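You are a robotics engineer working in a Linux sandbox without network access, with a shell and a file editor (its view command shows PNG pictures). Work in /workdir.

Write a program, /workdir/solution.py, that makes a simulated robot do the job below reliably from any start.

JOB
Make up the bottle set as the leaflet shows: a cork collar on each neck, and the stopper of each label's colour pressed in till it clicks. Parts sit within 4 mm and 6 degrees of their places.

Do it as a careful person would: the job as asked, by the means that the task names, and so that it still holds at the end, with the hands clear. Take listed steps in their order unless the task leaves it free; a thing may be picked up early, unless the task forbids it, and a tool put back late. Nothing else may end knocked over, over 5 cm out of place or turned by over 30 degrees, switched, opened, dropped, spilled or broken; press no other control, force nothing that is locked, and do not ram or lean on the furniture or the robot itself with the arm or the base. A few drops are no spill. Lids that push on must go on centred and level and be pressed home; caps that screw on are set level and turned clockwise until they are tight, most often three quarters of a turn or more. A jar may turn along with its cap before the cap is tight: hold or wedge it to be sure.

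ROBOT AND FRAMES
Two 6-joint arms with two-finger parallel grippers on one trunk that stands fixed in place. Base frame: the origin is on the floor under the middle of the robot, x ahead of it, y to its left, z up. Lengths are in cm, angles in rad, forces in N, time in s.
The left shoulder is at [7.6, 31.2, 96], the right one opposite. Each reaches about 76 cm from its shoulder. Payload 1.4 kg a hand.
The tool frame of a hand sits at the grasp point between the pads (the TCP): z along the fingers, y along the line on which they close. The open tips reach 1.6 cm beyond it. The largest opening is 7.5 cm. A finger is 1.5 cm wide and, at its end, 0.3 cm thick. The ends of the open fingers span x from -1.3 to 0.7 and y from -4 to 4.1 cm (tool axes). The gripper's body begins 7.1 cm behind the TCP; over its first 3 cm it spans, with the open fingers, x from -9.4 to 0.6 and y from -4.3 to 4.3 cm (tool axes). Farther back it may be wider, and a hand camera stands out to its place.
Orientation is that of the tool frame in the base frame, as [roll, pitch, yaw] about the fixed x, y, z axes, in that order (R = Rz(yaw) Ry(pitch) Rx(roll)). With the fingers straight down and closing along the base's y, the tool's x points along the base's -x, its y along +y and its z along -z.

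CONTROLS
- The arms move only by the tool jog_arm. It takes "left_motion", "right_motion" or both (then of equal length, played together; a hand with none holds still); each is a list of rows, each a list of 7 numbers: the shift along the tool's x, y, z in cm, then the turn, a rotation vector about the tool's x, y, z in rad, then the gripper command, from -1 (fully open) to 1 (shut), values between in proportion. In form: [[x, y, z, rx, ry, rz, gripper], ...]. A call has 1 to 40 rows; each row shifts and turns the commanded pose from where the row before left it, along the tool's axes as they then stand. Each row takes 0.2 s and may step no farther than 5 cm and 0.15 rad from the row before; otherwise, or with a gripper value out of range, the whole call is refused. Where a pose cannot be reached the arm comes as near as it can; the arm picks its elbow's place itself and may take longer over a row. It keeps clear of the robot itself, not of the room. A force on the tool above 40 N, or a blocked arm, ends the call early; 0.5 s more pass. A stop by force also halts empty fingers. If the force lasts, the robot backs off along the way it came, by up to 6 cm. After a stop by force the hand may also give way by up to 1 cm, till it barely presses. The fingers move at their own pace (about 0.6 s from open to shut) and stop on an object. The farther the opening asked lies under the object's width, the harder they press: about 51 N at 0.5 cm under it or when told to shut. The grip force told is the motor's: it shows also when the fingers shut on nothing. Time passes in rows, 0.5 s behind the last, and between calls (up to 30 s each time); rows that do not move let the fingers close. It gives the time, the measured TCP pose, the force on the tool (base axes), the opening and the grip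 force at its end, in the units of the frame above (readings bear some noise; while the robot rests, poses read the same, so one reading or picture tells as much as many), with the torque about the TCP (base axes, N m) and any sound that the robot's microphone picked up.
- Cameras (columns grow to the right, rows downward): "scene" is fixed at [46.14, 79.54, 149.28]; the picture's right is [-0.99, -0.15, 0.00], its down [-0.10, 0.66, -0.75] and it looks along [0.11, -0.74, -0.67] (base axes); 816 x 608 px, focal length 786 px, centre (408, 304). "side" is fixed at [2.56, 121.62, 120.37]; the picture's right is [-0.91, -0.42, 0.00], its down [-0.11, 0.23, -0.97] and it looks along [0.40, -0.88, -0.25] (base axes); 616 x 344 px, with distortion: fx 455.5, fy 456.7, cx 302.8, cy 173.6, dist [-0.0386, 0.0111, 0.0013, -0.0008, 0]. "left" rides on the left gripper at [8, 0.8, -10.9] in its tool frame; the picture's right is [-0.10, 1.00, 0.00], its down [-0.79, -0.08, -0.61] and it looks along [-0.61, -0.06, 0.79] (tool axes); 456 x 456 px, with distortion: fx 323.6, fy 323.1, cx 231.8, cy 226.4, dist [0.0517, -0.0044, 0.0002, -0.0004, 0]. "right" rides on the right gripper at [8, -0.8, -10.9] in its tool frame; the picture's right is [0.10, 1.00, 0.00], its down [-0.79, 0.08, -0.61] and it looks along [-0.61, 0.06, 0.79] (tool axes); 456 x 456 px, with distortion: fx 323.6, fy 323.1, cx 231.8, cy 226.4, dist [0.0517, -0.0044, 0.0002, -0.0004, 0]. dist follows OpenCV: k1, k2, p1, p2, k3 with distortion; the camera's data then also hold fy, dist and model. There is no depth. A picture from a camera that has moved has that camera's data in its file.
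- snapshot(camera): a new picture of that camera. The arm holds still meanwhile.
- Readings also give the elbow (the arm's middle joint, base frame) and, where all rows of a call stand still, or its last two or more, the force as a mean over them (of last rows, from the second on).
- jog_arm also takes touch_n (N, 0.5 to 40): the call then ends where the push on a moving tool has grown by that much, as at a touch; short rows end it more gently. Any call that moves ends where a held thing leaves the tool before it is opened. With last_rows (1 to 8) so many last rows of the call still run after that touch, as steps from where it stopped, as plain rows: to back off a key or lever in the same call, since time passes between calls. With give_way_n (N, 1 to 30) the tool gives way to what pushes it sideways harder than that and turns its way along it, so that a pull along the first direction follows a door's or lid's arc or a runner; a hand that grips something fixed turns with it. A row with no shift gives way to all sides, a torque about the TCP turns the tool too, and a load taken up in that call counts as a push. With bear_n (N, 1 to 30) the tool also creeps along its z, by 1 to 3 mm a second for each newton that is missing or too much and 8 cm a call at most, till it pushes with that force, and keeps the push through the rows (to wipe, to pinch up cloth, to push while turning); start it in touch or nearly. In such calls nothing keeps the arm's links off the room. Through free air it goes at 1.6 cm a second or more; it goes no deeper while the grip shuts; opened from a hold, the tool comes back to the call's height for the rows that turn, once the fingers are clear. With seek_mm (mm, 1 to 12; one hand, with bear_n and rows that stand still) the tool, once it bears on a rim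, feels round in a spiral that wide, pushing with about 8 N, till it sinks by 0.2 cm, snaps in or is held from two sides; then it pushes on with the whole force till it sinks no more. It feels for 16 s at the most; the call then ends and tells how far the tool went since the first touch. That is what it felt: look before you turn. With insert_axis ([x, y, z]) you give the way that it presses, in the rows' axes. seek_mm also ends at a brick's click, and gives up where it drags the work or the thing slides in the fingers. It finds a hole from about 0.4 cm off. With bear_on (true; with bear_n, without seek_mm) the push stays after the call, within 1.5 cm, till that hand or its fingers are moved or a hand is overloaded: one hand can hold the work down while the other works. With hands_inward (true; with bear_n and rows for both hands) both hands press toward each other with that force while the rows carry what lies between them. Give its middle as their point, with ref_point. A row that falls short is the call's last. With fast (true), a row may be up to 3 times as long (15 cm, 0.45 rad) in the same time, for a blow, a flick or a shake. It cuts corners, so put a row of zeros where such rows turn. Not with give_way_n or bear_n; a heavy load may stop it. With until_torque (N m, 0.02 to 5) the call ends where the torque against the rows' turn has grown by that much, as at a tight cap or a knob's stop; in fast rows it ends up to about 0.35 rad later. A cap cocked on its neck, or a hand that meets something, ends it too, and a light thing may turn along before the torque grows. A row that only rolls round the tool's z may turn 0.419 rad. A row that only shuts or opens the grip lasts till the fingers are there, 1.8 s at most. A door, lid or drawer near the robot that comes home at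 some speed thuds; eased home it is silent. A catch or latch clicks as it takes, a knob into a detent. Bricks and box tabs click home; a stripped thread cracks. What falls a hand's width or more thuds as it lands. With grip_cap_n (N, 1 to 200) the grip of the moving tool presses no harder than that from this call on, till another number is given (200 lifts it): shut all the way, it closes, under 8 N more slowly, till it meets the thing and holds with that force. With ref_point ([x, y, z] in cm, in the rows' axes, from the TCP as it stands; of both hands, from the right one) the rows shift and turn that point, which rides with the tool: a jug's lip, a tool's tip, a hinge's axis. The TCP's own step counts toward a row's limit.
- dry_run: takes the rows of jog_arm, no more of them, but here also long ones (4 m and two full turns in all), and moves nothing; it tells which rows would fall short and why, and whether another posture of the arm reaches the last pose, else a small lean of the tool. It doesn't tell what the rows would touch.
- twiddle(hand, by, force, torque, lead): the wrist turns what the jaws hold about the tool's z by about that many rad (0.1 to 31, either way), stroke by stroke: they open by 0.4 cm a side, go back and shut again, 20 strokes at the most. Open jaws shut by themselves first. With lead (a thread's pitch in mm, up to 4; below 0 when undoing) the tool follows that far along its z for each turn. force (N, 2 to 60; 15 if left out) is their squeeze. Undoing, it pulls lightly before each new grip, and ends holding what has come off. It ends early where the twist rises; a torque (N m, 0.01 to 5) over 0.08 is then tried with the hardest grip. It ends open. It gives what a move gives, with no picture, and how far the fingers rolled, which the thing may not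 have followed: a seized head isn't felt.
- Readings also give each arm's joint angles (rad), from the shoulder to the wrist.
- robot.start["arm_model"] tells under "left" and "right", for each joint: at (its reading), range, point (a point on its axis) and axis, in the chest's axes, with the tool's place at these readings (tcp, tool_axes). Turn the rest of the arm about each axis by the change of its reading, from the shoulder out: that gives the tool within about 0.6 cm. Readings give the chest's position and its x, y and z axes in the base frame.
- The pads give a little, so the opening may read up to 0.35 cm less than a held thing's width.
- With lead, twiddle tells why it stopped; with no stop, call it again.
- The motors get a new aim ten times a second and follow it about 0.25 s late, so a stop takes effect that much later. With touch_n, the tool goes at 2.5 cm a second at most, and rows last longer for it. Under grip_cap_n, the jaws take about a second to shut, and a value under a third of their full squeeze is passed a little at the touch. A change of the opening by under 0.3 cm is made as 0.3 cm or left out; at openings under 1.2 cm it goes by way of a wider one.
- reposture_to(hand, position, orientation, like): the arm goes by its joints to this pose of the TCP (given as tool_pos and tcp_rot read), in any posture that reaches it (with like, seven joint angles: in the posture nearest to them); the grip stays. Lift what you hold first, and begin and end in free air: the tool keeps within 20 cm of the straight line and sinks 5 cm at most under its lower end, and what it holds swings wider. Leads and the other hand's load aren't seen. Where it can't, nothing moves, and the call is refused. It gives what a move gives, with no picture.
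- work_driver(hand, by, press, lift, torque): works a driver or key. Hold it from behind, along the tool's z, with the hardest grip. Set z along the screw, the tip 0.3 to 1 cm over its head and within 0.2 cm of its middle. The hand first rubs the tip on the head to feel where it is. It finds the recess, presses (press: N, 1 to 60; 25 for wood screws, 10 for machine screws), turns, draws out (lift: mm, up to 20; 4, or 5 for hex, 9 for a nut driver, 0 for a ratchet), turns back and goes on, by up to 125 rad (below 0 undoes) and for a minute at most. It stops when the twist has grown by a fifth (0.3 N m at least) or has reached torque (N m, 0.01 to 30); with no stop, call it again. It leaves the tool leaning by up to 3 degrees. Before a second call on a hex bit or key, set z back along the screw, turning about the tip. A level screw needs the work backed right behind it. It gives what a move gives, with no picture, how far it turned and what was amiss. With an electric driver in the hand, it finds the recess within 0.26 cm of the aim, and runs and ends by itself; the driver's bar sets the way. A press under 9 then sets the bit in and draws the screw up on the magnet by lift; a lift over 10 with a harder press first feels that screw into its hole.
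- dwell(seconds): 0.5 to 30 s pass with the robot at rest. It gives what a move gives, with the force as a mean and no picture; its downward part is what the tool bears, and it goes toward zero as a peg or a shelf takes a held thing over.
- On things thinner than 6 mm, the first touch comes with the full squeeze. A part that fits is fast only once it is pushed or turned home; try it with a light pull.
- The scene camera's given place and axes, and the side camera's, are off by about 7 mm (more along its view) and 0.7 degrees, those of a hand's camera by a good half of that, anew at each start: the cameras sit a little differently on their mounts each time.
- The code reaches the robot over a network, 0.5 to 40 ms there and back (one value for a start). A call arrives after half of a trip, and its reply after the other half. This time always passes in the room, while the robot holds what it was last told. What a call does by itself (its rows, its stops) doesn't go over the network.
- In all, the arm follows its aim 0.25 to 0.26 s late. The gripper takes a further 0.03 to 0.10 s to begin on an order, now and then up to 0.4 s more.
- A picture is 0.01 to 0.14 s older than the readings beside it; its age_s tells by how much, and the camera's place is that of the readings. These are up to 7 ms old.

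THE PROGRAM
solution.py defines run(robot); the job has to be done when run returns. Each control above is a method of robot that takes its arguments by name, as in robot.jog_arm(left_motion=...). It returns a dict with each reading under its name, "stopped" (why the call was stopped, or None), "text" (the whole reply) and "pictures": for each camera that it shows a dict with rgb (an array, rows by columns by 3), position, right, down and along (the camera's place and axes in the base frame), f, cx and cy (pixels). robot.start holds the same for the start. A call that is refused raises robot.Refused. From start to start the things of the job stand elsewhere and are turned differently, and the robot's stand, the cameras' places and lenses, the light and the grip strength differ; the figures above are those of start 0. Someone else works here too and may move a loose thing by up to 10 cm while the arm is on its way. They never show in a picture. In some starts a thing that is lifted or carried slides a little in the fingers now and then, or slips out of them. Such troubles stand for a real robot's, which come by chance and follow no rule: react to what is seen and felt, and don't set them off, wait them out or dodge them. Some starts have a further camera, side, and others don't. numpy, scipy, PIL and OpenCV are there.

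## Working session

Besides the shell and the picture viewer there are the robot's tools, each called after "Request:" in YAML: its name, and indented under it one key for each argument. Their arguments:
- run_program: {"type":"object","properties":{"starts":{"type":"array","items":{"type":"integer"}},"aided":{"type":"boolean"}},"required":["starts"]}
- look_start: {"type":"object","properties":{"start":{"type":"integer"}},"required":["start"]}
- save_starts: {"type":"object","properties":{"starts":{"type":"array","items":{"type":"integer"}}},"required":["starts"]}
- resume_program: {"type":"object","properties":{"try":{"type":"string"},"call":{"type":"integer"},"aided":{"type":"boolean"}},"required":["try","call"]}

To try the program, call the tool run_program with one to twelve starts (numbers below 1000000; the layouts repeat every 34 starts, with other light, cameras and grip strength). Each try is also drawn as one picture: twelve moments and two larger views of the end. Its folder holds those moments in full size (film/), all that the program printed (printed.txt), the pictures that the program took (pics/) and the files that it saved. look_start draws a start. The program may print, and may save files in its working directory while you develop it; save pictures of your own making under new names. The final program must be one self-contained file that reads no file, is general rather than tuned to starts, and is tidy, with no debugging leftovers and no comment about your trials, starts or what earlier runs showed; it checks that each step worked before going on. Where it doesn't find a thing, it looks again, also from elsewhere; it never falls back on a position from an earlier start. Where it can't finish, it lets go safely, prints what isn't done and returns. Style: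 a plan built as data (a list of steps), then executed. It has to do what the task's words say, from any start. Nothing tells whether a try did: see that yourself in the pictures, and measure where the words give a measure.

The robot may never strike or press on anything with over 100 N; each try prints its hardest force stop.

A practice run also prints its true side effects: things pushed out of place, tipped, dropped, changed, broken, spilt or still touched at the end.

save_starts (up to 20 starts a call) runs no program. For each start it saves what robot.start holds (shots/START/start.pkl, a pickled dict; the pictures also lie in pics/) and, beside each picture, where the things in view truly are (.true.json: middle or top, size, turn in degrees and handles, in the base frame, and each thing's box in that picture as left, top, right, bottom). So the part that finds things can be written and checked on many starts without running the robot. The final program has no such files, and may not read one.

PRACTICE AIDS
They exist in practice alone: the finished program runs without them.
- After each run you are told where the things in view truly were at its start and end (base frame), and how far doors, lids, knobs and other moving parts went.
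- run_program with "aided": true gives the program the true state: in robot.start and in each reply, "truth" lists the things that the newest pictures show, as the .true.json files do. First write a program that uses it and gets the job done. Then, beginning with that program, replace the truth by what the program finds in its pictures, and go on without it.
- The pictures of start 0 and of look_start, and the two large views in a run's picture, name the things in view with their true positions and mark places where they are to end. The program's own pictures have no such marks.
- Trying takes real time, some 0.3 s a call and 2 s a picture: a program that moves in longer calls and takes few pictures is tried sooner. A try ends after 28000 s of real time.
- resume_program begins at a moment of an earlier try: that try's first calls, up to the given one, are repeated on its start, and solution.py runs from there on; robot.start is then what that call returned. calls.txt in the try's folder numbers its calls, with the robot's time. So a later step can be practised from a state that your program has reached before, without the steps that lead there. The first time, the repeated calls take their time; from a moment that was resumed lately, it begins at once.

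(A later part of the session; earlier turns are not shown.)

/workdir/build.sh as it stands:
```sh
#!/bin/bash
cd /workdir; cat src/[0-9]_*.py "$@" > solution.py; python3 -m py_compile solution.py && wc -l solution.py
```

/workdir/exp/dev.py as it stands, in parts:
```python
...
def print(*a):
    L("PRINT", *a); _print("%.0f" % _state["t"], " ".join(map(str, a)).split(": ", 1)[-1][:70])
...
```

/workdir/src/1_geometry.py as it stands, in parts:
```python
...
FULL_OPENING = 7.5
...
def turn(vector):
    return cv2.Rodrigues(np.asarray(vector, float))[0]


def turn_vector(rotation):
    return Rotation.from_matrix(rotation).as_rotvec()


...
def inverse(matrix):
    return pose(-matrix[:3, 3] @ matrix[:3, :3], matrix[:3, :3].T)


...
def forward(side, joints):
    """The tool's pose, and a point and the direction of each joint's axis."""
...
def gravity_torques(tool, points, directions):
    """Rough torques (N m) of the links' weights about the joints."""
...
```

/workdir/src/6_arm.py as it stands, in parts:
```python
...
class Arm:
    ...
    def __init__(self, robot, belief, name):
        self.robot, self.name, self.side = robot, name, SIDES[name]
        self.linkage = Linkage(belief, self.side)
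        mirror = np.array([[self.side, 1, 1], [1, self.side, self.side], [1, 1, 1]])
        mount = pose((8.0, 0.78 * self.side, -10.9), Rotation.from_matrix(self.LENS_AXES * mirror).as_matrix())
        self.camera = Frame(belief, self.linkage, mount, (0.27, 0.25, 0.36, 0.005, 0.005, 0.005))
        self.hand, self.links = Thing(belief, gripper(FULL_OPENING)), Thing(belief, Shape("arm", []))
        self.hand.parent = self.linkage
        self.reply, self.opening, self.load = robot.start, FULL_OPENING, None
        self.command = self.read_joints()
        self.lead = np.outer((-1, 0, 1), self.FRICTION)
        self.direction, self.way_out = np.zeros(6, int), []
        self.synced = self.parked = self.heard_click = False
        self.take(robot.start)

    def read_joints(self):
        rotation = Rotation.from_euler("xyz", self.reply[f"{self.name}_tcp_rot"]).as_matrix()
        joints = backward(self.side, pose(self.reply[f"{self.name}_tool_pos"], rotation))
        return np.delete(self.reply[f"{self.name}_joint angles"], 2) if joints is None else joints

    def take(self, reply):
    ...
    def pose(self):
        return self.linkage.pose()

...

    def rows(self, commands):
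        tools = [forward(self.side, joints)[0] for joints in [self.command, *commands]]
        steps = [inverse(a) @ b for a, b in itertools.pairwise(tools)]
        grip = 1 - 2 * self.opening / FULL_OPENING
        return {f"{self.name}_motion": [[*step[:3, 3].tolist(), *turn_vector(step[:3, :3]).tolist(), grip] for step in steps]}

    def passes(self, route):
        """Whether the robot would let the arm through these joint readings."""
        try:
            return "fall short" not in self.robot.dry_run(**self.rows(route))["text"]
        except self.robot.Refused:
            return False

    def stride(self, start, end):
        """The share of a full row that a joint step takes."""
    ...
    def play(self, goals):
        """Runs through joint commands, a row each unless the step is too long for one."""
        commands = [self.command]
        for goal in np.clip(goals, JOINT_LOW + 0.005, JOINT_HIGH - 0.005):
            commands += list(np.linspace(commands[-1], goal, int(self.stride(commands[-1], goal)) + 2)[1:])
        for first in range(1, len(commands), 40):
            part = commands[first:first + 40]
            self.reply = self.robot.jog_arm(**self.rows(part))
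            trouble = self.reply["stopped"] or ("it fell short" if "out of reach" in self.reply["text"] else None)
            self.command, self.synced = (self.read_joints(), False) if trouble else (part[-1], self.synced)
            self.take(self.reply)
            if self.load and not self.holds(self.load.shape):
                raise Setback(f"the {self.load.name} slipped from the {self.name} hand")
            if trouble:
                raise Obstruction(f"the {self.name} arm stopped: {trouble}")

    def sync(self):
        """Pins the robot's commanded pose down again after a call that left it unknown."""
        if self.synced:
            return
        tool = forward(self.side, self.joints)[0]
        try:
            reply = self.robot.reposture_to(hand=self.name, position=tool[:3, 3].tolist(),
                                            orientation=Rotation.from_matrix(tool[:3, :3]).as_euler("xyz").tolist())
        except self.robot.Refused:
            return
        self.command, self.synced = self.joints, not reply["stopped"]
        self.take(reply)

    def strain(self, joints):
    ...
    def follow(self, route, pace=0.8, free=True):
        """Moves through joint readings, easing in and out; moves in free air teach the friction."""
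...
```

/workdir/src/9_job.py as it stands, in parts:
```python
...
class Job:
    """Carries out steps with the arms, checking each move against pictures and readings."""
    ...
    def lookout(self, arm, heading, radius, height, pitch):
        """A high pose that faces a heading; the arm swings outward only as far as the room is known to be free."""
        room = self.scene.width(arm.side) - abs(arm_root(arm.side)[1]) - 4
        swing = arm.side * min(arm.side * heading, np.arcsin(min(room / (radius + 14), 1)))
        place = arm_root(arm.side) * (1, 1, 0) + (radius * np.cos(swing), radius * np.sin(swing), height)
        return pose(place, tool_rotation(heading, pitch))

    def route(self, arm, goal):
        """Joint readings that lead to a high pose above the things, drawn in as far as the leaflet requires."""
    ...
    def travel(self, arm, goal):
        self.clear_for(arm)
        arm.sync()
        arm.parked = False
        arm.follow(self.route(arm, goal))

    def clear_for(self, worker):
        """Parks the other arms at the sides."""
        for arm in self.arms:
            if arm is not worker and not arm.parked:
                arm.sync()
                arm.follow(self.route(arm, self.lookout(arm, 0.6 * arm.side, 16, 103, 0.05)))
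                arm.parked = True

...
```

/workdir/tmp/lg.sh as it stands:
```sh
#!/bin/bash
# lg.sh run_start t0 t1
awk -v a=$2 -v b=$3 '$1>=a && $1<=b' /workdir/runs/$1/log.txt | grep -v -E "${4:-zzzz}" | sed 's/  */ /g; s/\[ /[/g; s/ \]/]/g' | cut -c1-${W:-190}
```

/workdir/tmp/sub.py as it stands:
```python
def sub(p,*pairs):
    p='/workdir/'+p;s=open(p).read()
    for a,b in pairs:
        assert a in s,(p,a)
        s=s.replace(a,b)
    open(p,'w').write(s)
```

```bash
cd /workdir && head -30 runs/015_start2/calls.txt | cut -c1-260; ls runs/015_start2 | grep -v '^o[0-9]' ; tmp/lg.sh 015_start2 30 100
```

```text
1 1.0 s reposture_to
2 3.8 s jog_arm
3 4.5 s reposture_to
4 7.1 s jog_arm
5 7.1 s snapshot
6 21.8 s jog_arm
7 21.9 s snapshot
8 25.4 s jog_arm
9 25.4 s snapshot
10 27.8 s jog_arm
11 31.2 s jog_arm
12 31.2 s snapshot
13 34.6 s jog_arm
14 34.6 s snapshot
15 37.2 s jog_arm
16 37.2 s dry_run
17 37.3 s dry_run
18 39.9 s jog_arm
19 39.9 s snapshot
20 42.7 s jog_arm
21 42.7 s snapshot
22 44.0 s jog_arm
23 45.4 s jog_arm
24 47.9 s jog_arm
25 48.0 s snapshot
26 48.2 s dry_run
27 51.0 s jog_arm
28 51.0 s snapshot
29 53.6 s jog_arm
30 53.6 s snapshot
calls.txt
film
film.png
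log.txt
pics
printed.txt
solution.py
 31.2 look 4 right stand:0.94 holder:0.95 brownB:0.81 blueB:0.86 clearB:0.62 blackS:0.69 whiteS:0.58 yellowS:0.71 C0:0.80 C1:0.83 
 34.6 look 5 right holder:0.95 redS:0.74 C0:0.82 C1:0.79 
 34.6 SURVEY plate 1.03 stand yaw 107 stand[49.87 7.05]*3 holder[39.94 -13.5]*3 leaflet[66.2 1.78]*1 greenB[55.2 35.15]*2 brownB[42.97 35.25]*3 blueB[35. 29.44]*3 clearB[27.08 22.58]*2 redS[
 37.2 VISIT stand the green bottle in its hole left take pitch 35 cost 0.0 open 6.4 at [55.2 35.15 74.] q [-0.07 0.74 1.63 0.26 1.73 0.25] cpu 15
 39.9 look 6 left greenB:0.91 
 42.7 glide err [-0.21 -0.19 -0.07] 0.1deg F [0. -0.6 1.4]
 42.7 look 7 left greenB:0.89 
 44.0 glide err [0.04 0. 0.22] 0.3deg F [-6.3 -1.2 1.1]
 45.4 set_opening off F [-8.8 -1. 1.3] c-q [-4 20 -14 -17 -3 -6] arg 0 w 4.06
 47.9 glide err [-0.22 0.24 -0.42] 0.9deg F [-0.1 1.4 -4.7]
 47.9 look 8 left greenB:0.93 
 47.9 hold [0.21 -0.01 1.02] pitch 35.3 w 4.06
 47.9 VISIT stand the green bottle in its hole left held pitch 35 cost 0.0 open 6.4 at [53.19 -3.87 74.8] q [0.61 1.03 1.04 0.52 1.58 0.05] cpu 16
 51.0 look 9 left greenB:0.87 holder:0.89 C0:0.83 C1:0.87 
 51.0 hold [0.21 -0.02 1.04] pitch 35.5 w 4.06
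 53.6 glide err [-0.45 -0.13 -0.] 0.8deg F [-4. 2.4 1.] off [0.07 0.51 2.99]
 53.6 look 10 left greenB:0.89 C0:0.85 C1:0.80 
 53.6 hold [0.21 -0.02 1.03] pitch 35.3 w 4.06
 58.5 line_up off [-0.29 -0.26 3.32] F [-1.2 1.2 -2.3] c-q [5 -6 -10 -9 1 -1] w 4.06
 58.5 miss [0.03 0.02]
 60.5 sink off [0.07 0.12 1.71] F [-4.2 3.1 0.3] c-q [2 22 -7 -11 0 -3] w 4.06
 61.6 ease off [0.06 0.11 1.7] F [-4.1 2.4 -0.4] c-q [1 1 -2 -7 1 -1] w 4.06
 62.9 glide err [-0.16 0.06 -0.93] 0.9deg F [5.6 -3.9 0.4] off [0.18 0.2 2.06]
 62.9 look 11 left greenB:0.84 C0:0.85 C1:0.82 
 62.9 hold [0.23 -0.02 1.05] pitch 36.3 w 4.06
 64.7 line_up off [0.09 0.05 2.12] F [-0.3 1. -1.3] c-q [6 -9 -10 7 -1 1] w 4.06
 64.7 miss [-0.08 0.08]
 66.7 sink off [0.12 0.16 1.8] F [-8.2 5.6 -0.8] c-q [2 16 -4 -11 -1 -2] w 4.06
 67.8 ease off [0.07 0.18 1.78] F [-5.3 3.2 -1.4] c-q [1 1 -9 0 1 -1] w 4.06
 69.2 glide err [-0.2 0.08 -1.02] 1.2deg F [6.2 -4.1 -1.1] off [0.23 0.25 1.97]
 69.2 look 12 left greenB:0.87 C0:0.80 C1:0.78 
 69.2 hold [0.22 -0.02 1.03] pitch 35.6 w 4.06
 71.0 line_up off [-0.04 0.01 2.11] F [0.5 1.2 -1.2] c-q [6 -15 -4 2 -1 -1] w 4.06
 71.0 miss [-0.12 0.04]
 72.9 sink off [-0.07 0.1 2.06] F [-4.6 3.9 -0.1] c-q [3 17 -8 -10 1 -1] w 4.06
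 74.1 ease off [-0.08 0.14 2.02] F [-3.6 1.4 -1.4] c-q [1 -5 -3 -7 1 -1] w 4.06
 75.4 glide err [-0.04 -0.01 -0.45] 0.4deg F [5.7 -4.1 0.5] off [0.03 0.07 2.54]
 75.4 look 13 left greenB:0.90 C0:0.83 C1:0.80 
 75.4 hold [0.21 -0.02 1.02] pitch 35.3 w 4.06
 78.8 line_up off [0.02 -0.14 2.58] F [-4. 3.7 -2.3] c-q [6 -14 -4 -12 1 0] w 4.06
 78.8 miss [0.01 -0.]
 80.7 sink off [0.15 0.01 2.] F [-6.6 4.1 -0.8] c-q [3 17 -11 -6 -2 -3] w 4.06
 81.8 ease off [0.19 0.02 2.01] F [1.3 -1.3 -0.5] c-q [2 -5 0 -10 1 -1] w 4.06
 83.3 glide err [-0.15 0.15 -0.93] 0.7deg F [6.6 -4. -0.6] off [0.24 0.16 2.06]
 83.3 look 14 left greenB:0.90 C0:0.82 C1:0.83 
 83.3 hold [0.22 -0.02 1.02] pitch 35.5 w 4.06
 85.1 line_up off [0.06 0.1 2.11] F [2.3 -0.2 -2.5] c-q [7 -16 -7 10 0 -1] w 4.06
 85.1 miss [0.04 0.07]
 87.0 sink off [0.05 0.16 2.11] F [-2. 2.2 0.7] c-q [3 12 -4 -12 -1 -3] w 4.06
 88.2 ease off [0.05 0.18 2.08] F [2. -0.2 -1.1] c-q [2 -7 -1 -7 1 0] w 4.06
 89.5 glide err [-0.15 0.04 -0.79] 0.7deg F [6.9 -4.2 -0.2] off [0.14 0.19 2.2]
 89.5 look 15 left greenB:0.89 C0:0.80 C1:0.82 
 89.5 hold [0.22 -0.02 1.02] pitch 35.4 w 4.06
 92.9 line_up off [-0.27 -0.24 2.45] F [0.9 1.4 -2.3] c-q [6 -19 -2 2 1 -1] w 4.06
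 92.9 miss [-0.04 -0.06]
 94.8 sink off [-0.29 -0.22 2.44] F [-5.6 4.5 0.7] c-q [3 16 -7 -9 1 -1] w 4.06
 96.0 ease off [-0.33 -0.17 2.42] F [-2.7 1.1 -1.] c-q [0 -9 0 -8 -1 -3] w 4.06
 96.0 PRINT stand the green bottle in its hole: the green bottle does not find its way in
 97.1 set_opening off [-0.33 -0.19 2.42] F [-2.3 2.4 -2.8] c-q [1 -10 1 -8 -1 -3] arg 0 w 4.06
 99.5 glide err [0.14 0.08 -0.35] 0.4deg F [7.6 -3.8 0.2]
```

```bash
cd /workdir && tail -3 runs/015_start2/log.txt | tr -d '\n' | sed 's/array//g; s/  */ /g'; echo; tmp/lg.sh 015_start2 340 420 "hold|miss" | cut -c1-150; echo ...; tmp/lg.sh 015_start2 612 690 "hold|miss"| cut -c1-170
```

```text
3408.8 END [('left', ([ 0. , -0.01, 0.01, -0.07, 0. , -0.03]), ([[ -4.93, -37.02, 18.85, -35.52, 1.85, -1.4 ], [ 13.48, 5.84, 38.23, -4.82, 20.36, 23.4 ]])), ('right', ([ 0. , 0.01, 0. , -0.02, 0.02, 0.04]), ([[ -6.94, -15.47, -20.93, -22.84, -13.82, -12.87], [ 3.63, 21.06, 14.04, 22.51, 12.81, 8.42]]))]
 340.6 glide err [0.1 -0.02 0.06] 0.4deg F [7.8 -7. -1.1] off [-0.08 -0.06 3.06]
 340.6 look 42 left greenB:0.86 
 342.4 line_up off [-0.33 -0.02 3.22] F [-3.1 3. -4.2] c-q [10 -33 5 -15 9 5] w 4.06
 344.4 sink off [-0.22 0.1 2.58] F [-9.4 9.5 -1.6] c-q [6 9 4 -15 7 3] w 4.06
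 345.5 ease off [-0.17 0. 2.53] F [5.5 -4.9 -2.4] c-q [6 -31 19 -21 6 6] w 4.06
 346.9 glide err [-0.03 0.21 -0.11] 0.3deg F [4.3 -4.2 -0.6] off [0.24 -0.04 2.89]
 346.9 look 43 left greenB:0.85 
 348.6 line_up off [-0.58 -0.5 3.69] F [1.1 -0.6 -3.1] c-q [7 -33 22 -12 11 5] w 4.06
 350.6 sink off [-0.37 -0.39 3.02] F [-6.4 5.2 -1.] c-q [6 16 2 -19 7 4] w 4.06
 351.7 ease off [-0.61 -0.5 3.24] F [1.5 -0.9 -0.8] c-q [4 -29 23 -20 4 3] w 4.06
 351.7 PRINT stand the green bottle in its hole: the green bottle does not find its way in
 352.8 set_opening off [-0.64 -0.48 3.26] F [-0.9 0.8 -1.3] c-q [4 -29 26 -21 4 3] arg 0 w 4.06
 355.2 glide err [0.26 -0.13 0.61] 1.1deg F [0.2 1.4 -4.8]
 356.3 set_opening off F [0.5 -1. -0.2] c-q [-3 0 1 2 -5 1] arg 7.5 w 7.49
 356.3 VISIT stand the green bottle in its hole left held pitch 35 cost 0.0 open 6.4 at [37. 10. 74.] q [0.55 0.35 2.28 -0.03 1.59 0.05] cpu 27
 364.8 glide err [-0.11 -0.17 1.28] 1.5deg F [0.2 0.1 2.5]
 366.3 glide err [0.03 -0.01 1.13] 1.5deg F [0.8 -0.6 2.4]
 367.6 press off [17.88 11.24 -0.09] F [-0.3 -1.2 3.4] c-q [4 19 13 -34 14 -4] arg 1.5 w 4.06
 368.8 ease off [17.88 11.3 -0.15] F [2.8 -1.3 -2.9] c-q [7 -23 9 -18 12 8] w 4.06
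 370.1 set_opening off F [2.7 -1.6 -1.7] c-q [7 -16 8 -14 11 8] arg 6.4 w 6.37
 373.1 glide err [0.42 0.08 0.58] 1.4deg F [0.6 0.5 -3.1]
 377.1 VISIT stand the green bottle in its hole right take pitch 20 cost 0.0 open 6.4 at [37. 9.96 74.] q [0.9 0.9 1.25 0.67 1.55 -0.] cpu 29
 381.4 look 47 right stand:0.97 greenB:0.83 brownB:0.84 blueB:0.89 clearB:0.65 
 384.2 glide err [-0.44 0.05 -0.07] 0.4deg F [0.4 -0.3 0.9]
 384.2 look 48 right greenB:0.82 whiteS:0.54 
 386.0 glide err [-0.12 0.1 0.14] 0.4deg F [-6.2 -7.8 1.]
 387.4 set_opening off F [-5.3 -6.6 1.1] c-q [-6 21 -19 -11 11 -9] arg 0 w 4.06
 389.7 glide err [0.05 -0.28 -0.35] 1.0deg F [-0.8 -0.6 -4.]
 389.7 look 49 right greenB:0.79 stand:0.96 blueB:0.87 clearB:0.64 
 389.7 VISIT stand the green bottle in its hole right held pitch 20 cost 0.3 open 6.4 at [53.01 -3.71 74.8] q [0.5 1.07 0.87 0.86 1.55 -0.] cpu 30
 392.3 look 50 right greenB:0.75 stand:0.93 
 394.7 glide err [0.16 -0.03 0.56] 0.5deg F [1.3 0.6 2.6] off [-0.08 -0.2 3.56]
 394.7 look 51 right greenB:0.81 stand:0.88 
 402.6 line_up off [0.18 -0.51 3.54] F [-5.8 -3.2 -2.4] c-q [6 -5 -8 -2 1 -1] w 4.06
 404.5 sink off [-0.04 0.14 1.51] F [-2.5 -1.5 0.9] c-q [3 20 0 -7 -1 0] w 4.06
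 406.1 glide err [-0.05 -0. 0.2] 0.6deg F [8.8 5.6 1.1] off [-0.04 0.08 0.1]
 407.4 press off [-0.07 0.1 0.03] F [8.4 5.2 5.4] c-q [-2 12 14 -9 -5 -5] arg 4 w 4.06
 408.6 ease off [-0.08 0.09 0.03] F [-1.2 -0.1 -0.2] c-q [-1 2 -1 -2 1 -1] w 4.06
 409.9 set_opening off F [-1.7 -1. 0.5] c-q [-1 2 -1 -2 1 -1] arg 6.4 w 6.37
 412.3 glide err [0.08 -0.07 -0.35] 0.6deg F [-2.1 0. -4.3]
 412.3 look 52 right stand:0.90 greenB:0.79 
 416.4 VISIT stand the brown bottle in its hole left take pitch 20 cost 0.0 open 6.4 at [42.9 35.36 74.] q [-0.13 0.5 1.95 0.43 1.59 0.07] cpu 31
 418.4 look 53 left brownB:0.91 
...
 614.6 line_up off [-0.35 -0.44 2.93] F [5.1 -3.2 -3.] c-q [7 -43 26 -6 8 5] w 4.03
 616.5 sink off [0.01 0.03 2.13] F [-9.9 8.1 -2.] c-q [4 4 20 -31 8 3] w 4.03
 617.7 ease off [-0.07 -0.05 2.14] F [-1.8 1.7 -2.6] c-q [5 -32 26 -17 10 6] w 4.03
 617.7 PRINT stand the brown bottle in its hole: the brown bottle does not find its way in
 618.8 set_opening off [-0.08 -0.06 2.16] F [-1.3 1.5 -2.8] c-q [5 -33 28 -19 10 6] arg 0 w 4.03
 621.0 glide err [0.34 -0.16 0.14] 0.1deg F [9.4 -6.1 0.8]
 622.1 set_opening off F [0.2 -1.4 0.3] c-q [3 -5 3 4 5 8] arg 6.4 w 6.37
 622.1 VISIT stand the brown bottle in its hole left held pitch 20 cost 0.0 open 6.4 at [52. 30. 74.] q [-0. 0.78 1.45 0.63 1.57 0.03] cpu 39
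 625.3 look 77 left brownB:0.84 
 627.9 glide err [0.32 -0.15 2.23] 2.6deg F [0.9 0.4 1.4]
 627.9 look 78 left brownB:0.86 
 629.4 glide err [1.5 -0.12 3.14] 4.7deg F [-8.9 0.4 -0.8]
 630.7 press off [24.33 -10.63 1.88] F [-7. -0.4 0.5] c-q [-4 9 8 -34 16 9] arg 1.5 w 4.03
 631.8 ease off [24.31 -10.58 1.79] F [1.9 0. -1.1] c-q [1 -35 19 -17 10 6] w 4.03
 633.2 set_opening off F [1. -0.3 -1.7] c-q [2 -35 20 -18 10 6] arg 6.4 w 6.44
 635.5 glide err [0.29 -0.08 0.16] 0.3deg F [-0.5 -0.6 -3.4]
 635.5 look 79 left brownB:0.04 NEW brownB[61.16 31.54 76.12]tilt90
 635.5 PRINT stand the brown bottle in its hole: no hand has a way for the brown bottle
 642.3 set_opening off F [-0.8 -0.6 -3.] c-q [-2 -40 21 -8 0 -7] arg 6.4 w 6.44
 643.5 set_opening off F [0.4 -0.1 0.1] c-q [3 -5 3 4 5 6] arg 6.4 w 6.37
 643.5 PRINT stand the brown bottle in its hole: no hand has a way for the brown bottle
 649.8 set_opening off F [1.1 -0.4 -2.3] c-q [-1 -39 25 -10 0 -4] arg 6.4 w 6.44
 650.9 set_opening off F [0.8 -0.7 0.4] c-q [3 -5 3 4 5 6] arg 6.4 w 6.37
 650.9 PRINT stand the brown bottle in its hole: no hand has a way for the brown bottle
 656.9 set_opening off F [0.8 -0.1 -1.9] c-q [-1 -39 28 -11 0 -4] arg 6.4 w 6.44
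 658.0 set_opening off F [0.4 -0.1 -0.2] c-q [3 -5 3 4 5 6] arg 6.4 w 6.37
 658.0 PRINT stand the brown bottle in its hole: no hand has a way for the brown bottle
 664.2 set_opening off F [-0.1 -0.3 -2.] c-q [0 -36 27 -9 1 -5] arg 6.4 w 6.44
 665.3 set_opening off F [0.2 0.1 0.1] c-q [3 -4 3 3 5 6] arg 6.4 w 6.37
 665.3 VISIT stand the blue bottle in its hole left take pitch 15 cost 0.0 open 6.4 at [34.91 29.56 74.] q [0.02 0.3 2.23 0.42 1.58 0.05] cpu 60
 667.6 look 80 left stand:0.91 brownB:0.73 blueB:0.90 
 670.5 glide err [0.44 -0.31 1.29] 3.1deg F [0.9 0.9 3.8]
 670.5 look 81 left brownB:0.62 blueB:0.81 
 671.9 glide err [1.39 -0.25 1.86] 4.5deg F [-4.2 -0.8 1.4]
 673.2 glide err [0.25 -0.05 1.34] 2.2deg F [-0.6 -0.4 1.9]
 674.3 glide err [1.37 0.08 1.76] 4.1deg F [-4.1 -0.5 0.7]
 674.3 PRINT stand the blue bottle in its hole: the hand did not get down to the blue bottle
 675.5 set_opening off F [-5. 0.2 0.9] c-q [-2 10 1 -30 16 -4] arg 6.4 w 6.44
 678.2 glide err [0.24 0.1 0.41] 0.9deg F [-0.3 1.3 -4.1]
 679.4 set_opening off F [-0.2 -0.8 -0.2] c-q [3 -4 3 3 5 6] arg 6.4 w 6.37
 679.4 VISIT stand the blue bottle in its hole left take pitch 15 cost 0.0 open 6.4 at [34.92 29.57 74.] q [0.01 0.31 2.23 0.44 1.49 -0.3] cpu 61
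 681.2 look 82 left stand:0.92 blueB:0.89 clearB:0.71 whiteS:0.75 C0:0.79 C1:0.80 
 684.2 glide err [0.57 0.06 1.37] 3.0deg F [0.4 0.3 2.2]
 684.2 look 83 left blueB:0.80 
 685.6 glide err [1.09 -0.01 1.79] 3.9deg F [-5.4 0.6 0.8]
 686.8 glide err [0.18 -0.01 1.46] 2.3deg F [-0.2 0.7 2.]
 687.9 glide err [1.35 -0.13 1.85] 4.1deg F [-2.5 -0.7 0.3]
 687.9 PRINT stand the blue bottle in its hole: the hand did not get down to the blue bottle
 689.1 set_opening off F [-4.4 0.2 0.7] c-q [0 12 5 -31 -2 12] arg 6.4 w 6.44
```

```bash
cd /workdir && cat > exp/e5.py <<'EOF'


np.set_printoptions(precision=1, suppress=True, linewidth=200)
def run(robot):
    job = Job(robot); arm = job.arms[0]
    out = open("log.txt", "w")
    arm.sync()
    arm.follow(job.route(arm, job.lookout(arm, 0, 30, 103, 0.3)))
    print(arm.reply["text"], file=out)
    def probe(tag):
        # centre of friction band: approach from both sides
        c0 = arm.command.copy(); res = []
        for s in (1, -1):
            arm.play([c0 - s * 0.05, c0 - s * 0.05, c0 - s * 0.03, c0 - s * 0.01, c0, c0, c0])
            res.append((arm.command - arm.joints) * 1e3)
        print(tag, "centre", (res[0] + res[1]) / 2, "half", (res[0] - res[1]) / 2, file=out, flush=True)
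    probe("start")
    for eps in (0.0004, 0.00004):
        c0 = arm.command.copy()
        n = 200 if eps > 1e-4 else 600
        arm.play([c0 + np.eye(6)[5] * eps * k for k in range(1, n + 1)])
        probe("roll %g" % eps)
        arm.synced = False; arm.sync(); probe("synced")
    for k in range(3):
        for _ in range(4):
            for h, r in ((-0.6, 45), (0.2, 22), (-0.3, 50), (0.0, 30)):
                arm.follow(job.route(arm, job.lookout(arm, h, r, 103, 0.3)), free=False)
        probe("tour %d" % k)
    arm.synced = False; arm.sync(); probe("synced")
    for r in (20, 30, 40, 48, 54):
        arm.follow(job.route(arm, job.lookout(arm, -0.3, r, 98, 0.5)), free=False)
        arm.synced = False; arm.sync()
        probe("r=%d q=%s g=%s" % (r, arm.joints, gravity_torques(*forward(1, arm.joints))))
EOF
./build.sh exp/e5.py
```

```text
1797 solution.py
```

Request:
run_program:
  starts: [2,3]
  aided: true

```text
start 2: the program crashed; ended at 203 s after 36 calls; force stops 0; side effects: none; picture: runs/016_start2/film.png
truly, at the start (base frame, cm): bottle stand middle [49.9, 7.0, 75.5], turned 107.0 degrees; green trial bottle middle [55.3, 35.1, 79.6], turned -31.0 degrees; cork neck collar middle [31.5, -36.8, 74.6], turned -36.0 degrees; brown trial bottle middle [43.1, 35.2, 79.6], turned 114.0 degrees; cork neck collar middle [33.1, -20.6, 74.6], turned 89.0 degrees; blue trial bottle middle [35.1, 29.4, 79.6], turned 136.0 degrees; cork neck collar middle [63.7, -27.8, 74.6], turned -11.0 degrees; clear trial bottle middle [27.2, 22.5, 79.6], turned -35.0 degrees; cork neck collar middle [55.7, -20.3, 74.6], turned 68.0 degrees; red trial stopper middle [40.1, -29.7, 75.7], turned -68.0 degrees; black trial stopper middle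 [27.6, 5.5, 75.7], turned -162.0 degrees; white trial stopper middle [33.1, 5.4, 75.7], turned -164.0 degrees; yellow trial stopper middle [34.2, -2.7, 75.7], turned 74.0 degrees; stopper holder middle [40.0, -13.5, 75.2], turned -90.0 degrees
truly, at the end (base frame, cm): bottle stand middle [49.9, 7.0, 75.5], turned 107.0 degrees; green trial bottle middle [55.3, 35.1, 79.6], turned -31.0 degrees; cork neck collar middle [31.5, -36.8, 74.6], turned -36.0 degrees; brown trial bottle middle [43.1, 35.2, 79.6], turned 114.0 degrees; cork neck collar middle [33.1, -20.6, 74.6], turned 89.0 degrees; blue trial bottle middle [35.1, 29.4, 79.6], turned 136.0 degrees; cork neck collar middle [63.7, -27.8, 74.6], turned -11.0 degrees; clear trial bottle middle [27.2, 22.5, 79.6], turned -35.0 degrees; cork neck collar middle [55.7, -20.3, 74.6], turned 68.0 degrees; red trial stopper middle [40.1, -29.7, 75.7], turned -68.0 degrees; black trial stopper middle [27.6, 5.5, 75.7], turned -162.0 degrees; white trial stopper middle [33.1, 5.4, 75.7], turned -164.0 degrees; yellow trial stopper middle [34.2, -2.7, 75.7], turned 74.0 degrees; stopper holder middle [40.0, -13.5, 75.2], turned -90.0 degrees
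Traceback (most recent call last):
  File "solution.py", line 1791, in run
    arm.follow(job.route(arm, job.lookout(arm, h, r, 103, 0.3)), free=False)
               ~~~~~~~~~^^^^^^^^^^^^^^^^^^^^^^^^^^^^^^^^^^^^^^^
  File "solution.py", line 1450, in route
    raise Obstruction(f"the {arm.name} arm cannot reach there")
<run_path>.Obstruction: the left arm cannot reach there

start 3: the program crashed; ended at 202 s after 36 calls; force stops 0; side effects: none; picture: runs/016_start3/film.png
truly, at the start (base frame, cm): bottle stand middle [48.7, 18.8, 75.5], turned -87.0 degrees; green trial bottle middle [37.4, 24.3, 79.6], turned -56.0 degrees; cork neck collar middle [67.0, 17.7, 74.6], turned 47.0 degrees; brown trial bottle middle [39.1, 40.1, 79.6], turned -68.0 degrees; cork neck collar middle [45.0, -27.5, 74.6], turned -94.0 degrees; blue trial bottle middle [59.6, 16.2, 79.6], turned 130.0 degrees; cork neck collar middle [72.4, -24.9, 74.6], turned 32.0 degrees; clear trial bottle middle [40.3, 51.9, 79.6], turned -150.0 degrees; cork neck collar middle [68.5, -12.3, 74.6], turned 49.0 degrees; red trial stopper middle [45.0, -15.6, 75.7], turned 69.0 degrees; black trial stopper middle [51.3, -18.6, 75.7], turned -74.0 degrees; white trial stopper middle [67.7, -5.7, 75.7], turned 162.0 degrees; yellow trial stopper middle [36.5, 10.4, 75.7], turned -173.0 degrees; stopper holder middle [50.0, -3.5, 75.2], turned -90.0 degrees
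truly, at the end (base frame, cm): bottle stand middle [48.7, 18.8, 75.5], turned -87.0 degrees; green trial bottle middle [37.4, 24.3, 79.6], turned -56.0 degrees; cork neck collar middle [67.0, 17.7, 74.6], turned 47.0 degrees; brown trial bottle middle [39.1, 40.1, 79.6], turned -68.0 degrees; cork neck collar middle [45.0, -27.5, 74.6], turned -94.0 degrees; blue trial bottle middle [59.6, 16.2, 79.6], turned 130.0 degrees; cork neck collar middle [72.4, -24.9, 74.6], turned 32.0 degrees; clear trial bottle middle [40.3, 51.9, 79.6], turned -150.0 degrees; cork neck collar middle [68.5, -12.3, 74.6], turned 49.0 degrees; red trial stopper middle [45.0, -15.6, 75.7], turned 69.0 degrees; black trial stopper middle [51.3, -18.6, 75.7], turned -74.0 degrees; white trial stopper middle [67.7, -5.7, 75.7], turned 162.0 degrees; yellow trial stopper middle [36.5, 10.4, 75.7], turned -173.0 degrees
Traceback (most recent call last):
  File "solution.py", line 1791, in run
    arm.follow(job.route(arm, job.lookout(arm, h, r, 103, 0.3)), free=False)
               ~~~~~~~~~^^^^^^^^^^^^^^^^^^^^^^^^^^^^^^^^^^^^^^^
  File "solution.py", line 1450, in route
    raise Obstruction(f"the {arm.name} arm cannot reach there")
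<run_path>.Obstruction: the left arm cannot reach there
```

```bash
cd /workdir && cat runs/016_start2/log.txt | cut -c1-220; grep -v "^[lrtc][eih:]" runs/016_start3/log.txt | cut -c1-220;  grep -E "^(tour|roll|r=)" runs/016_start3/log.txt | head -0
```

```text
t: 3.1
left_tool_pos: [36.28, 30.11, 103.08]
left_tcp_rot: [3.141, 0.299, -3.136]
left_contact_force: [5.4, -0.3, 3.8]
left_torque: [0.07, 0.11, 0.07]
left_gripper_width: 7.49
left_grasp_force: 0.0
left_joint angles: [-0.003, 0.026, 0.0, 1.587, 1.229, 1.573, 0.002]
left_elbow: [8.7, 29.98, 122.4]
right_tool_pos: [34.36, -19.32, 96.41]
right_tcp_rot: [3.128, 0.004, -3.135]
right_contact_force: [-0.2, 0.2, 0.3]
right_torque: [0.0, 0.02, -0.04]
right_gripper_width: 7.49
right_grasp_force: 0.1
right_joint angles: [0.311, 0.272, 0.0, 1.578, 1.285, 1.559, 0.304]
right_elbow: [14.72, -27.21, 121.42]
left joints allow a turn about the tool's z of: [2.094, -2.094]
chest position: [0.0, -0.01, 96.0]
chest axes: [[1.0, 0.0, 0.0], [0.0, 1.0, 0.0], [0.0, 0.0, 1.0]]
start centre [-1.2 -1.3 -0.8 -2.6  0.8  0.2] half [ 6.9 12.1 15.3 13.4 10.5 12.7]
roll 0.0004 centre [ 9.4  0.4 -5.2  2.6  0.7 17.8] half [ 5.2 11.  17.6 14.   8.9 13.7]
synced centre [-2.1  0.4 -3.1 -0.5 -2.6 -0.7] half [ 4.7 12.4 15.5 16.6  8.2  8.8]
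roll 4e-05 centre [ 0.2  0.2 -2.1 -0.8 -1.2 24.5] half [ 6.3 13.2 14.7 15.2 11.  11.2]
synced centre [ 0.4 -2.3 -0.6 -2.3 -0.2  2.7] half [ 6.8 11.3 19.1 11.5 10.5  9.8]
start centre [-5.2 -1.4 -4.   0.4 -3.9 -2.6] half [ 5.3 17.7 14.7 11.   8.6  6.3]
roll 0.0004 centre [11.2 -2.5 -2.5  1.7  3.  20.1] half [ 6.1 21.5 13.9 12.1 11.8  7. ]
synced centre [-0.6 -4.  -3.9  0.3 -1.1  0.8] half [ 2.5 22.5 10.2 16.3  8.1  3.7]
roll 4e-05 centre [-0.1 -5.7 -0.5  1.5 -0.5 23.2] half [11.2 20.  10.9 13.2 11.5 11. ]
synced centre [-0.3 -3.4 -1.1 -2.   2.8  1.5] half [10.9 19.  16.   9.3 12.4 12.2]
```

```bash
cd /workdir && cat > exp/e5.py <<'EOF'


np.set_printoptions(precision=2, suppress=True, linewidth=200)
def run(robot):
    job = Job(robot); arm = job.arms[0]
    out = open("log.txt", "w")
    arm.sync()
    arm.follow(job.route(arm, job.lookout(arm, 0, 30, 103, 0.3)))
    def centre():
        ts = []
        for s in (1, -1):
            big = np.array([1.2, 1.2, 1.2, 0.03, 0.03, 0.03, 0]) * s
            g = np.array([0, 0, 0, 0, 0, 0, -1.0])
            rows = []
            for k in range(6):
                e = np.zeros(7); e[k] = big[k]
                rows.append((e + g).tolist())
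            rows += [g.tolist()]
            for k in range(5, -1, -1):
                e = np.zeros(7); e[k] = -big[k]
                rows.append((e + g).tolist())
            arm.take(robot.jog_arm(left_motion=rows))
            ts.append(arm.joints)
        return forward(1, np.mean(ts, 0))[0]
    a = centre()
    for k, v, n in ((5, 0.0004, 200), (5, -0.00014, 400), (5, 0.0014, 80), (5, -0.0104, 10), (1, 0.004, 320), (1, -0.014, 200), (1, 0.0014, 400), (1, 0.104, 40)):
        row = [0.0] * 6 + [-1.0]; row[k] = v
        for i in range(0, n, 40):
            r = robot.jog_arm(left_motion=[row] * min(40, n - i))
        b = centre(); d = inverse(a) @ b; a = b
        print(k, v, n, "want", v * n, "got", d[:3, 3], turn_vector(d[:3, :3]) * 1e3, file=out, flush=True)
EOF
./build.sh exp/e5.py
```

```text
1795 solution.py
```

Request:
run_program:
  starts: [2]
  aided: true

```text
start 2: the program ran to its end; ended at 412 s after 62 calls; force stops 0; side effects: none; picture: runs/017_start2/film.png
truly, at the start (base frame, cm): bottle stand middle [49.9, 7.0, 75.5], turned 107.0 degrees; green trial bottle middle [55.3, 35.1, 79.6], turned -31.0 degrees; cork neck collar middle [31.5, -36.8, 74.6], turned -36.0 degrees; brown trial bottle middle [43.1, 35.2, 79.6], turned 114.0 degrees; cork neck collar middle [33.1, -20.6, 74.6], turned 89.0 degrees; blue trial bottle middle [35.1, 29.4, 79.6], turned 136.0 degrees; cork neck collar middle [63.7, -27.8, 74.6], turned -11.0 degrees; clear trial bottle middle [27.2, 22.5, 79.6], turned -35.0 degrees; cork neck collar middle [55.7, -20.3, 74.6], turned 68.0 degrees; red trial stopper middle [40.1, -29.7, 75.7], turned -68.0 degrees; black trial stopper middle [27.6, 5.5, 75.7], turned -162.0 degrees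; white trial stopper middle [33.1, 5.4, 75.7], turned -164.0 degrees; yellow trial stopper middle [34.2, -2.7, 75.7], turned 74.0 degrees; stopper holder middle [40.0, -13.5, 75.2], turned -90.0 degrees
truly, at the end (base frame, cm): bottle stand middle [49.9, 7.0, 75.5], turned 107.0 degrees; green trial bottle middle [55.3, 35.1, 79.6], turned -31.0 degrees; cork neck collar middle [31.5, -36.8, 74.6], turned -36.0 degrees; brown trial bottle middle [43.1, 35.2, 79.6], turned 114.0 degrees; cork neck collar middle [33.1, -20.6, 74.6], turned 89.0 degrees; blue trial bottle middle [35.1, 29.4, 79.6], turned 136.0 degrees; cork neck collar middle [63.7, -27.8, 74.6], turned -11.0 degrees; clear trial bottle middle [27.2, 22.5, 79.6], turned -35.0 degrees; cork neck collar middle [55.7, -20.3, 74.6], turned 68.0 degrees; red trial stopper middle [40.1, -29.7, 75.7], turned -68.0 degrees; black trial stopper middle [27.6, 5.5, 75.7], turned -162.0 degrees; white trial stopper middle [33.1, 5.4, 75.7], turned -164.0 degrees; yellow trial stopper middle [34.2, -2.7, 75.7], turned 74.0 degrees; stopper holder middle [40.0, -13.5, 75.2], turned -90.0 degrees
```

```bash
cd /workdir && cat runs/017_start2/log.txt; grep -E "^(tour|r=|synced)" runs/016_start2/log.txt
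```

```text
5 0.0004 200 want 0.08 got [-0.05  0.09  0.  ] [ 1.89 -2.36 68.63]
5 -0.00014 400 want -0.055999999999999994 got [-0.03 -0.06  0.06] [ -2.17   2.91 -69.59]
5 0.0014 80 want 0.112 got [ 0.04  0.04 -0.  ] [  0.79   0.95 114.98]
5 -0.0104 10 want -0.104 got [ 0.01 -0.04 -0.01] [  -0.01   -3.03 -107.34]
1 0.004 320 want 1.28 got [0.01 0.03 0.04] [ 3.31  0.97 -0.96]
1 -0.014 200 want -2.8000000000000003 got [-0.05 -2.07 -0.07] [-3.89  1.99 -0.95]
1 0.0014 400 want 0.5599999999999999 got [-0.    0.04 -0.01] [ 3.23 -1.95  2.4 ]
1 0.104 40 want 4.16 got [0.02 4.   0.04] [-2.09  0.99 -0.53]
synced centre [-2.1  0.4 -3.1 -0.5 -2.6 -0.7] half [ 4.7 12.4 15.5 16.6  8.2  8.8]
synced centre [ 0.4 -2.3 -0.6 -2.3 -0.2  2.7] half [ 6.8 11.3 19.1 11.5 10.5  9.8]
```

```bash
cd /workdir && cat tmp/sub.py && python3 - <<'EOF'
import sys; sys.path.insert(0,'tmp')
from sub import sub
sub('src/6_arm.py',
('''    def rows(self, commands):
        tools = [forward(self.side, joints)[0] for joints in [self.command, *commands]]
        steps = [inverse(a) @ b for a, b in itertools.pairwise(tools)]
        grip = 1 - 2 * self.opening / FULL_OPENING
        return {f"{self.name}_motion": [[*step[:3, 3].tolist(), *turn_vector(step[:3, :3]).tolist(), grip] for step in steps]}
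''','''    def rows(self, commands):
        """The rows for some joint commands, as finely as the robot takes them, and the commanded pose at their end."""
        rows, aim = [], self.aim
        for joints in commands:
            step = inverse(aim) @ forward(self.side, joints)[0]
            shift, twist = step[:3, 3].round(2), np.radians(np.degrees(turn_vector(step[:3, :3])).round(2))
            rows.append([*shift.tolist(), *twist.tolist(), 1 - 2 * self.opening / FULL_OPENING])
            aim = aim @ pose(shift, turn(twist))
        return {f"{self.name}_motion": rows}, aim

    def assume_at_rest(self):
        """Takes the commanded pose to be the measured one."""
        self.command, self.aim = self.joints, forward(self.side, self.joints)[0]
'''),
('self.robot.dry_run(**self.rows(route))','self.robot.dry_run(**self.rows(route)[0])'),
('''            self.reply = self.robot.jog_arm(**self.rows(part))
            trouble = self.reply["stopped"] or ("it fell short" if "out of reach" in self.reply["text"] else None)
            self.command, self.synced = (self.read_joints(), False) if trouble else (part[-1], self.synced)
            self.take(self.reply)
''','''            rows, aim = self.rows(part)
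            reply = self.robot.jog_arm(**rows)
            self.command, self.aim = part[-1], aim
            self.take(reply)
            trouble = reply["stopped"] or ("it fell short" if "out of reach" in reply["text"] else None)
            if trouble:
                self.synced = False
                self.assume_at_rest()
'''),
('''        self.command, self.synced = self.joints, not reply["stopped"]
        self.take(reply)
''','''        self.synced = not reply["stopped"]
        self.assume_at_rest()
        self.take(reply)
'''),
('''        self.command = self.read_joints()
        self.lead''','''        self.joints = self.read_joints()
        self.assume_at_rest()
        self.lead'''),
)
EOF
cat > exp/e5.py <<'EOF'


np.set_printoptions(precision=1, suppress=True, linewidth=200)
def run(robot):
    job = Job(robot)
    out = open("log.txt", "w")
    job.clear_for(None)
    for arm in job.arms:
        job.travel(arm, job.lookout(arm, 0, 30, 103, 0.3))
        def probe(tag, n=2):
            c0 = arm.command.copy(); res = []
            for s in (1, -1) * n:
                arm.play([c0 - s * 0.06, c0 - s * 0.06, c0 - s * 0.04, c0 - s * 0.02, c0 - s * 0.008, c0, c0])
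                res.append((arm.command - arm.joints) * 1e3)
            res = np.array(res).reshape(n, 2, 6).mean(0)
            print(arm.name, tag, "centre", (res[0] + res[1]) / 2, "half", (res[0] - res[1]) / 2, file=out, flush=True)
        probe("start")
        if arm.side == 1:
          for k in range(2):
            for _ in range(4):
                for h, r in ((-0.5, 42), (0.2, 22), (-0.3, 44), (0.0, 30)):
                    arm.follow(job.route(arm, job.lookout(arm, h, r, 103, 0.3)), free=False, pace=0.5)
            probe("tour %d" % k)
        for r, z, p in ((20, 97, 0.0), (30, 97, 0.2), (40, 97, 0.3), (48, 97, 0.5), (55, 97, 0.8)):
            arm.follow(job.route(arm, job.lookout(arm, 0.1 * arm.side, r, z, p)), free=False)
            probe("r=%d g=%s" % (r, gravity_torques(*forward(arm.side, arm.joints))[1:5]))
EOF
./build.sh exp/e5.py
```

```text
def sub(p,*pairs):
    p='/workdir/'+p;s=open(p).read()
    for a,b in pairs:
        assert a in s,(p,a)
        s=s.replace(a,b)
    open(p,'w').write(s)
1804 solution.py
```

Request:
run_program:
  starts: [2,9]
  aided: true

```text
start 2: the program ran to its end; ended at 266 s after 105 calls; force stops 0; side effects: none; picture: runs/018_start2/film.png
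truly, at the start (base frame, cm): bottle stand middle [49.9, 7.0, 75.5], turned 107.0 degrees; green trial bottle middle [55.3, 35.1, 79.6], turned -31.0 degrees; cork neck collar middle [31.5, -36.8, 74.6], turned -36.0 degrees; brown trial bottle middle [43.1, 35.2, 79.6], turned 114.0 degrees; cork neck collar middle [33.1, -20.6, 74.6], turned 89.0 degrees; blue trial bottle middle [35.1, 29.4, 79.6], turned 136.0 degrees; cork neck collar middle [63.7, -27.8, 74.6], turned -11.0 degrees; clear trial bottle middle [27.2, 22.5, 79.6], turned -35.0 degrees; cork neck collar middle [55.7, -20.3, 74.6], turned 68.0 degrees; red trial stopper middle [40.1, -29.7, 75.7], turned -68.0 degrees; black trial stopper middle [27.6, 5.5, 75.7], turned -162.0 degrees; white trial stopper middle [33.1, 5.4, 75.7], turned -164.0 degrees; yellow trial stopper middle [34.2, -2.7, 75.7], turned 74.0 degrees; stopper holder middle [40.0, -13.5, 75.2], turned -90.0 degrees
truly, at the end (base frame, cm): bottle stand middle [49.9, 7.0, 75.5], turned 107.0 degrees; green trial bottle middle [55.3, 35.1, 79.6], turned -31.0 degrees; cork neck collar middle [31.5, -36.8, 74.6], turned -36.0 degrees; brown trial bottle middle [43.1, 35.2, 79.6], turned 114.0 degrees; cork neck collar middle [33.1, -20.6, 74.6], turned 89.0 degrees; blue trial bottle middle [35.1, 29.4, 79.6], turned 136.0 degrees; cork neck collar middle [63.7, -27.8, 74.6], turned -11.0 degrees; clear trial bottle middle [27.2, 22.5, 79.6], turned -35.0 degrees; cork neck collar middle [55.7, -20.3, 74.6], turned 68.0 degrees; red trial stopper middle [40.1, -29.7, 75.7], turned -68.0 degrees; black trial stopper middle [27.6, 5.5, 75.7], turned -162.0 degrees; white trial stopper middle [33.1, 5.4, 75.7], turned -164.0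 degrees; yellow trial stopper middle [34.2, -2.7, 75.7], turned 74.0 degrees; stopper holder middle [40.0, -13.5, 75.2], turned -90.0 degrees; leaflet middle [75.9, 3.0, 87.3], turned -83.0 degrees

start 9: the program ran to its end; ended at 264 s after 105 calls; force stops 0; side effects: none; picture: runs/018_start9/film.png
truly, at the start (base frame, cm): bottle stand middle [56.3, 13.9, 75.5], turned 88.0 degrees; green trial bottle middle [60.4, 53.2, 79.6], turned -37.0 degrees; cork neck collar middle [37.3, -20.1, 74.6], turned -103.0 degrees; brown trial bottle middle [43.4, 37.2, 79.6], turned -50.0 degrees; cork neck collar middle [42.8, -5.5, 74.6], turned 170.0 degrees; blue trial bottle middle [45.9, 24.2, 79.6], turned 157.0 degrees; cork neck collar middle [60.6, -5.8, 74.6], turned 7.0 degrees; clear trial bottle middle [70.0, 28.5, 79.6], turned 158.0 degrees; cork neck collar middle [50.1, -28.4, 74.6], turned 107.0 degrees; red trial stopper middle [58.0, -28.6, 75.7], turned 146.0 degrees; black trial stopper middle [66.8, -1.6, 75.7], turned -104.0 degrees; white trial stopper middle [42.9, 5.2, 75.7], turned -164.0 degrees; yellow trial stopper middle [42.8, 12.2, 75.7], turned 90.0 degrees; stopper holder middle [50.0, -13.5, 75.2], turned -90.0 degrees
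truly, at the end (base frame, cm): bottle stand middle [56.3, 13.9, 75.5], turned 88.0 degrees; green trial bottle middle [60.4, 53.2, 79.6], turned -37.0 degrees; cork neck collar middle [37.3, -20.1, 74.6], turned -103.0 degrees; brown trial bottle middle [43.4, 37.2, 79.6], turned -50.0 degrees; cork neck collar middle [42.8, -5.5, 74.6], turned 170.0 degrees; blue trial bottle middle [45.9, 24.2, 79.6], turned 157.0 degrees; cork neck collar middle [60.6, -5.8, 74.6], turned 7.0 degrees; clear trial bottle middle [70.0, 28.5, 79.6], turned 158.0 degrees; cork neck collar middle [50.1, -28.4, 74.6], turned 107.0 degrees; red trial stopper middle [58.0, -28.6, 75.7], turned 146.0 degrees; black trial stopper middle [66.8, -1.6, 75.7], turned -104.0 degrees; white trial stopper middle [42.9, 5.2, 75.7], turned -164.0 degrees; yellow trial stopper middle [42.8, 12.2, 75.7], turned 90.0 degrees; stopper holder middle [50.0, -13.5, 75.2], turned -90.0 degrees; leaflet middle [80.2, 0.5, 87.3], turned -90.0 degrees
```

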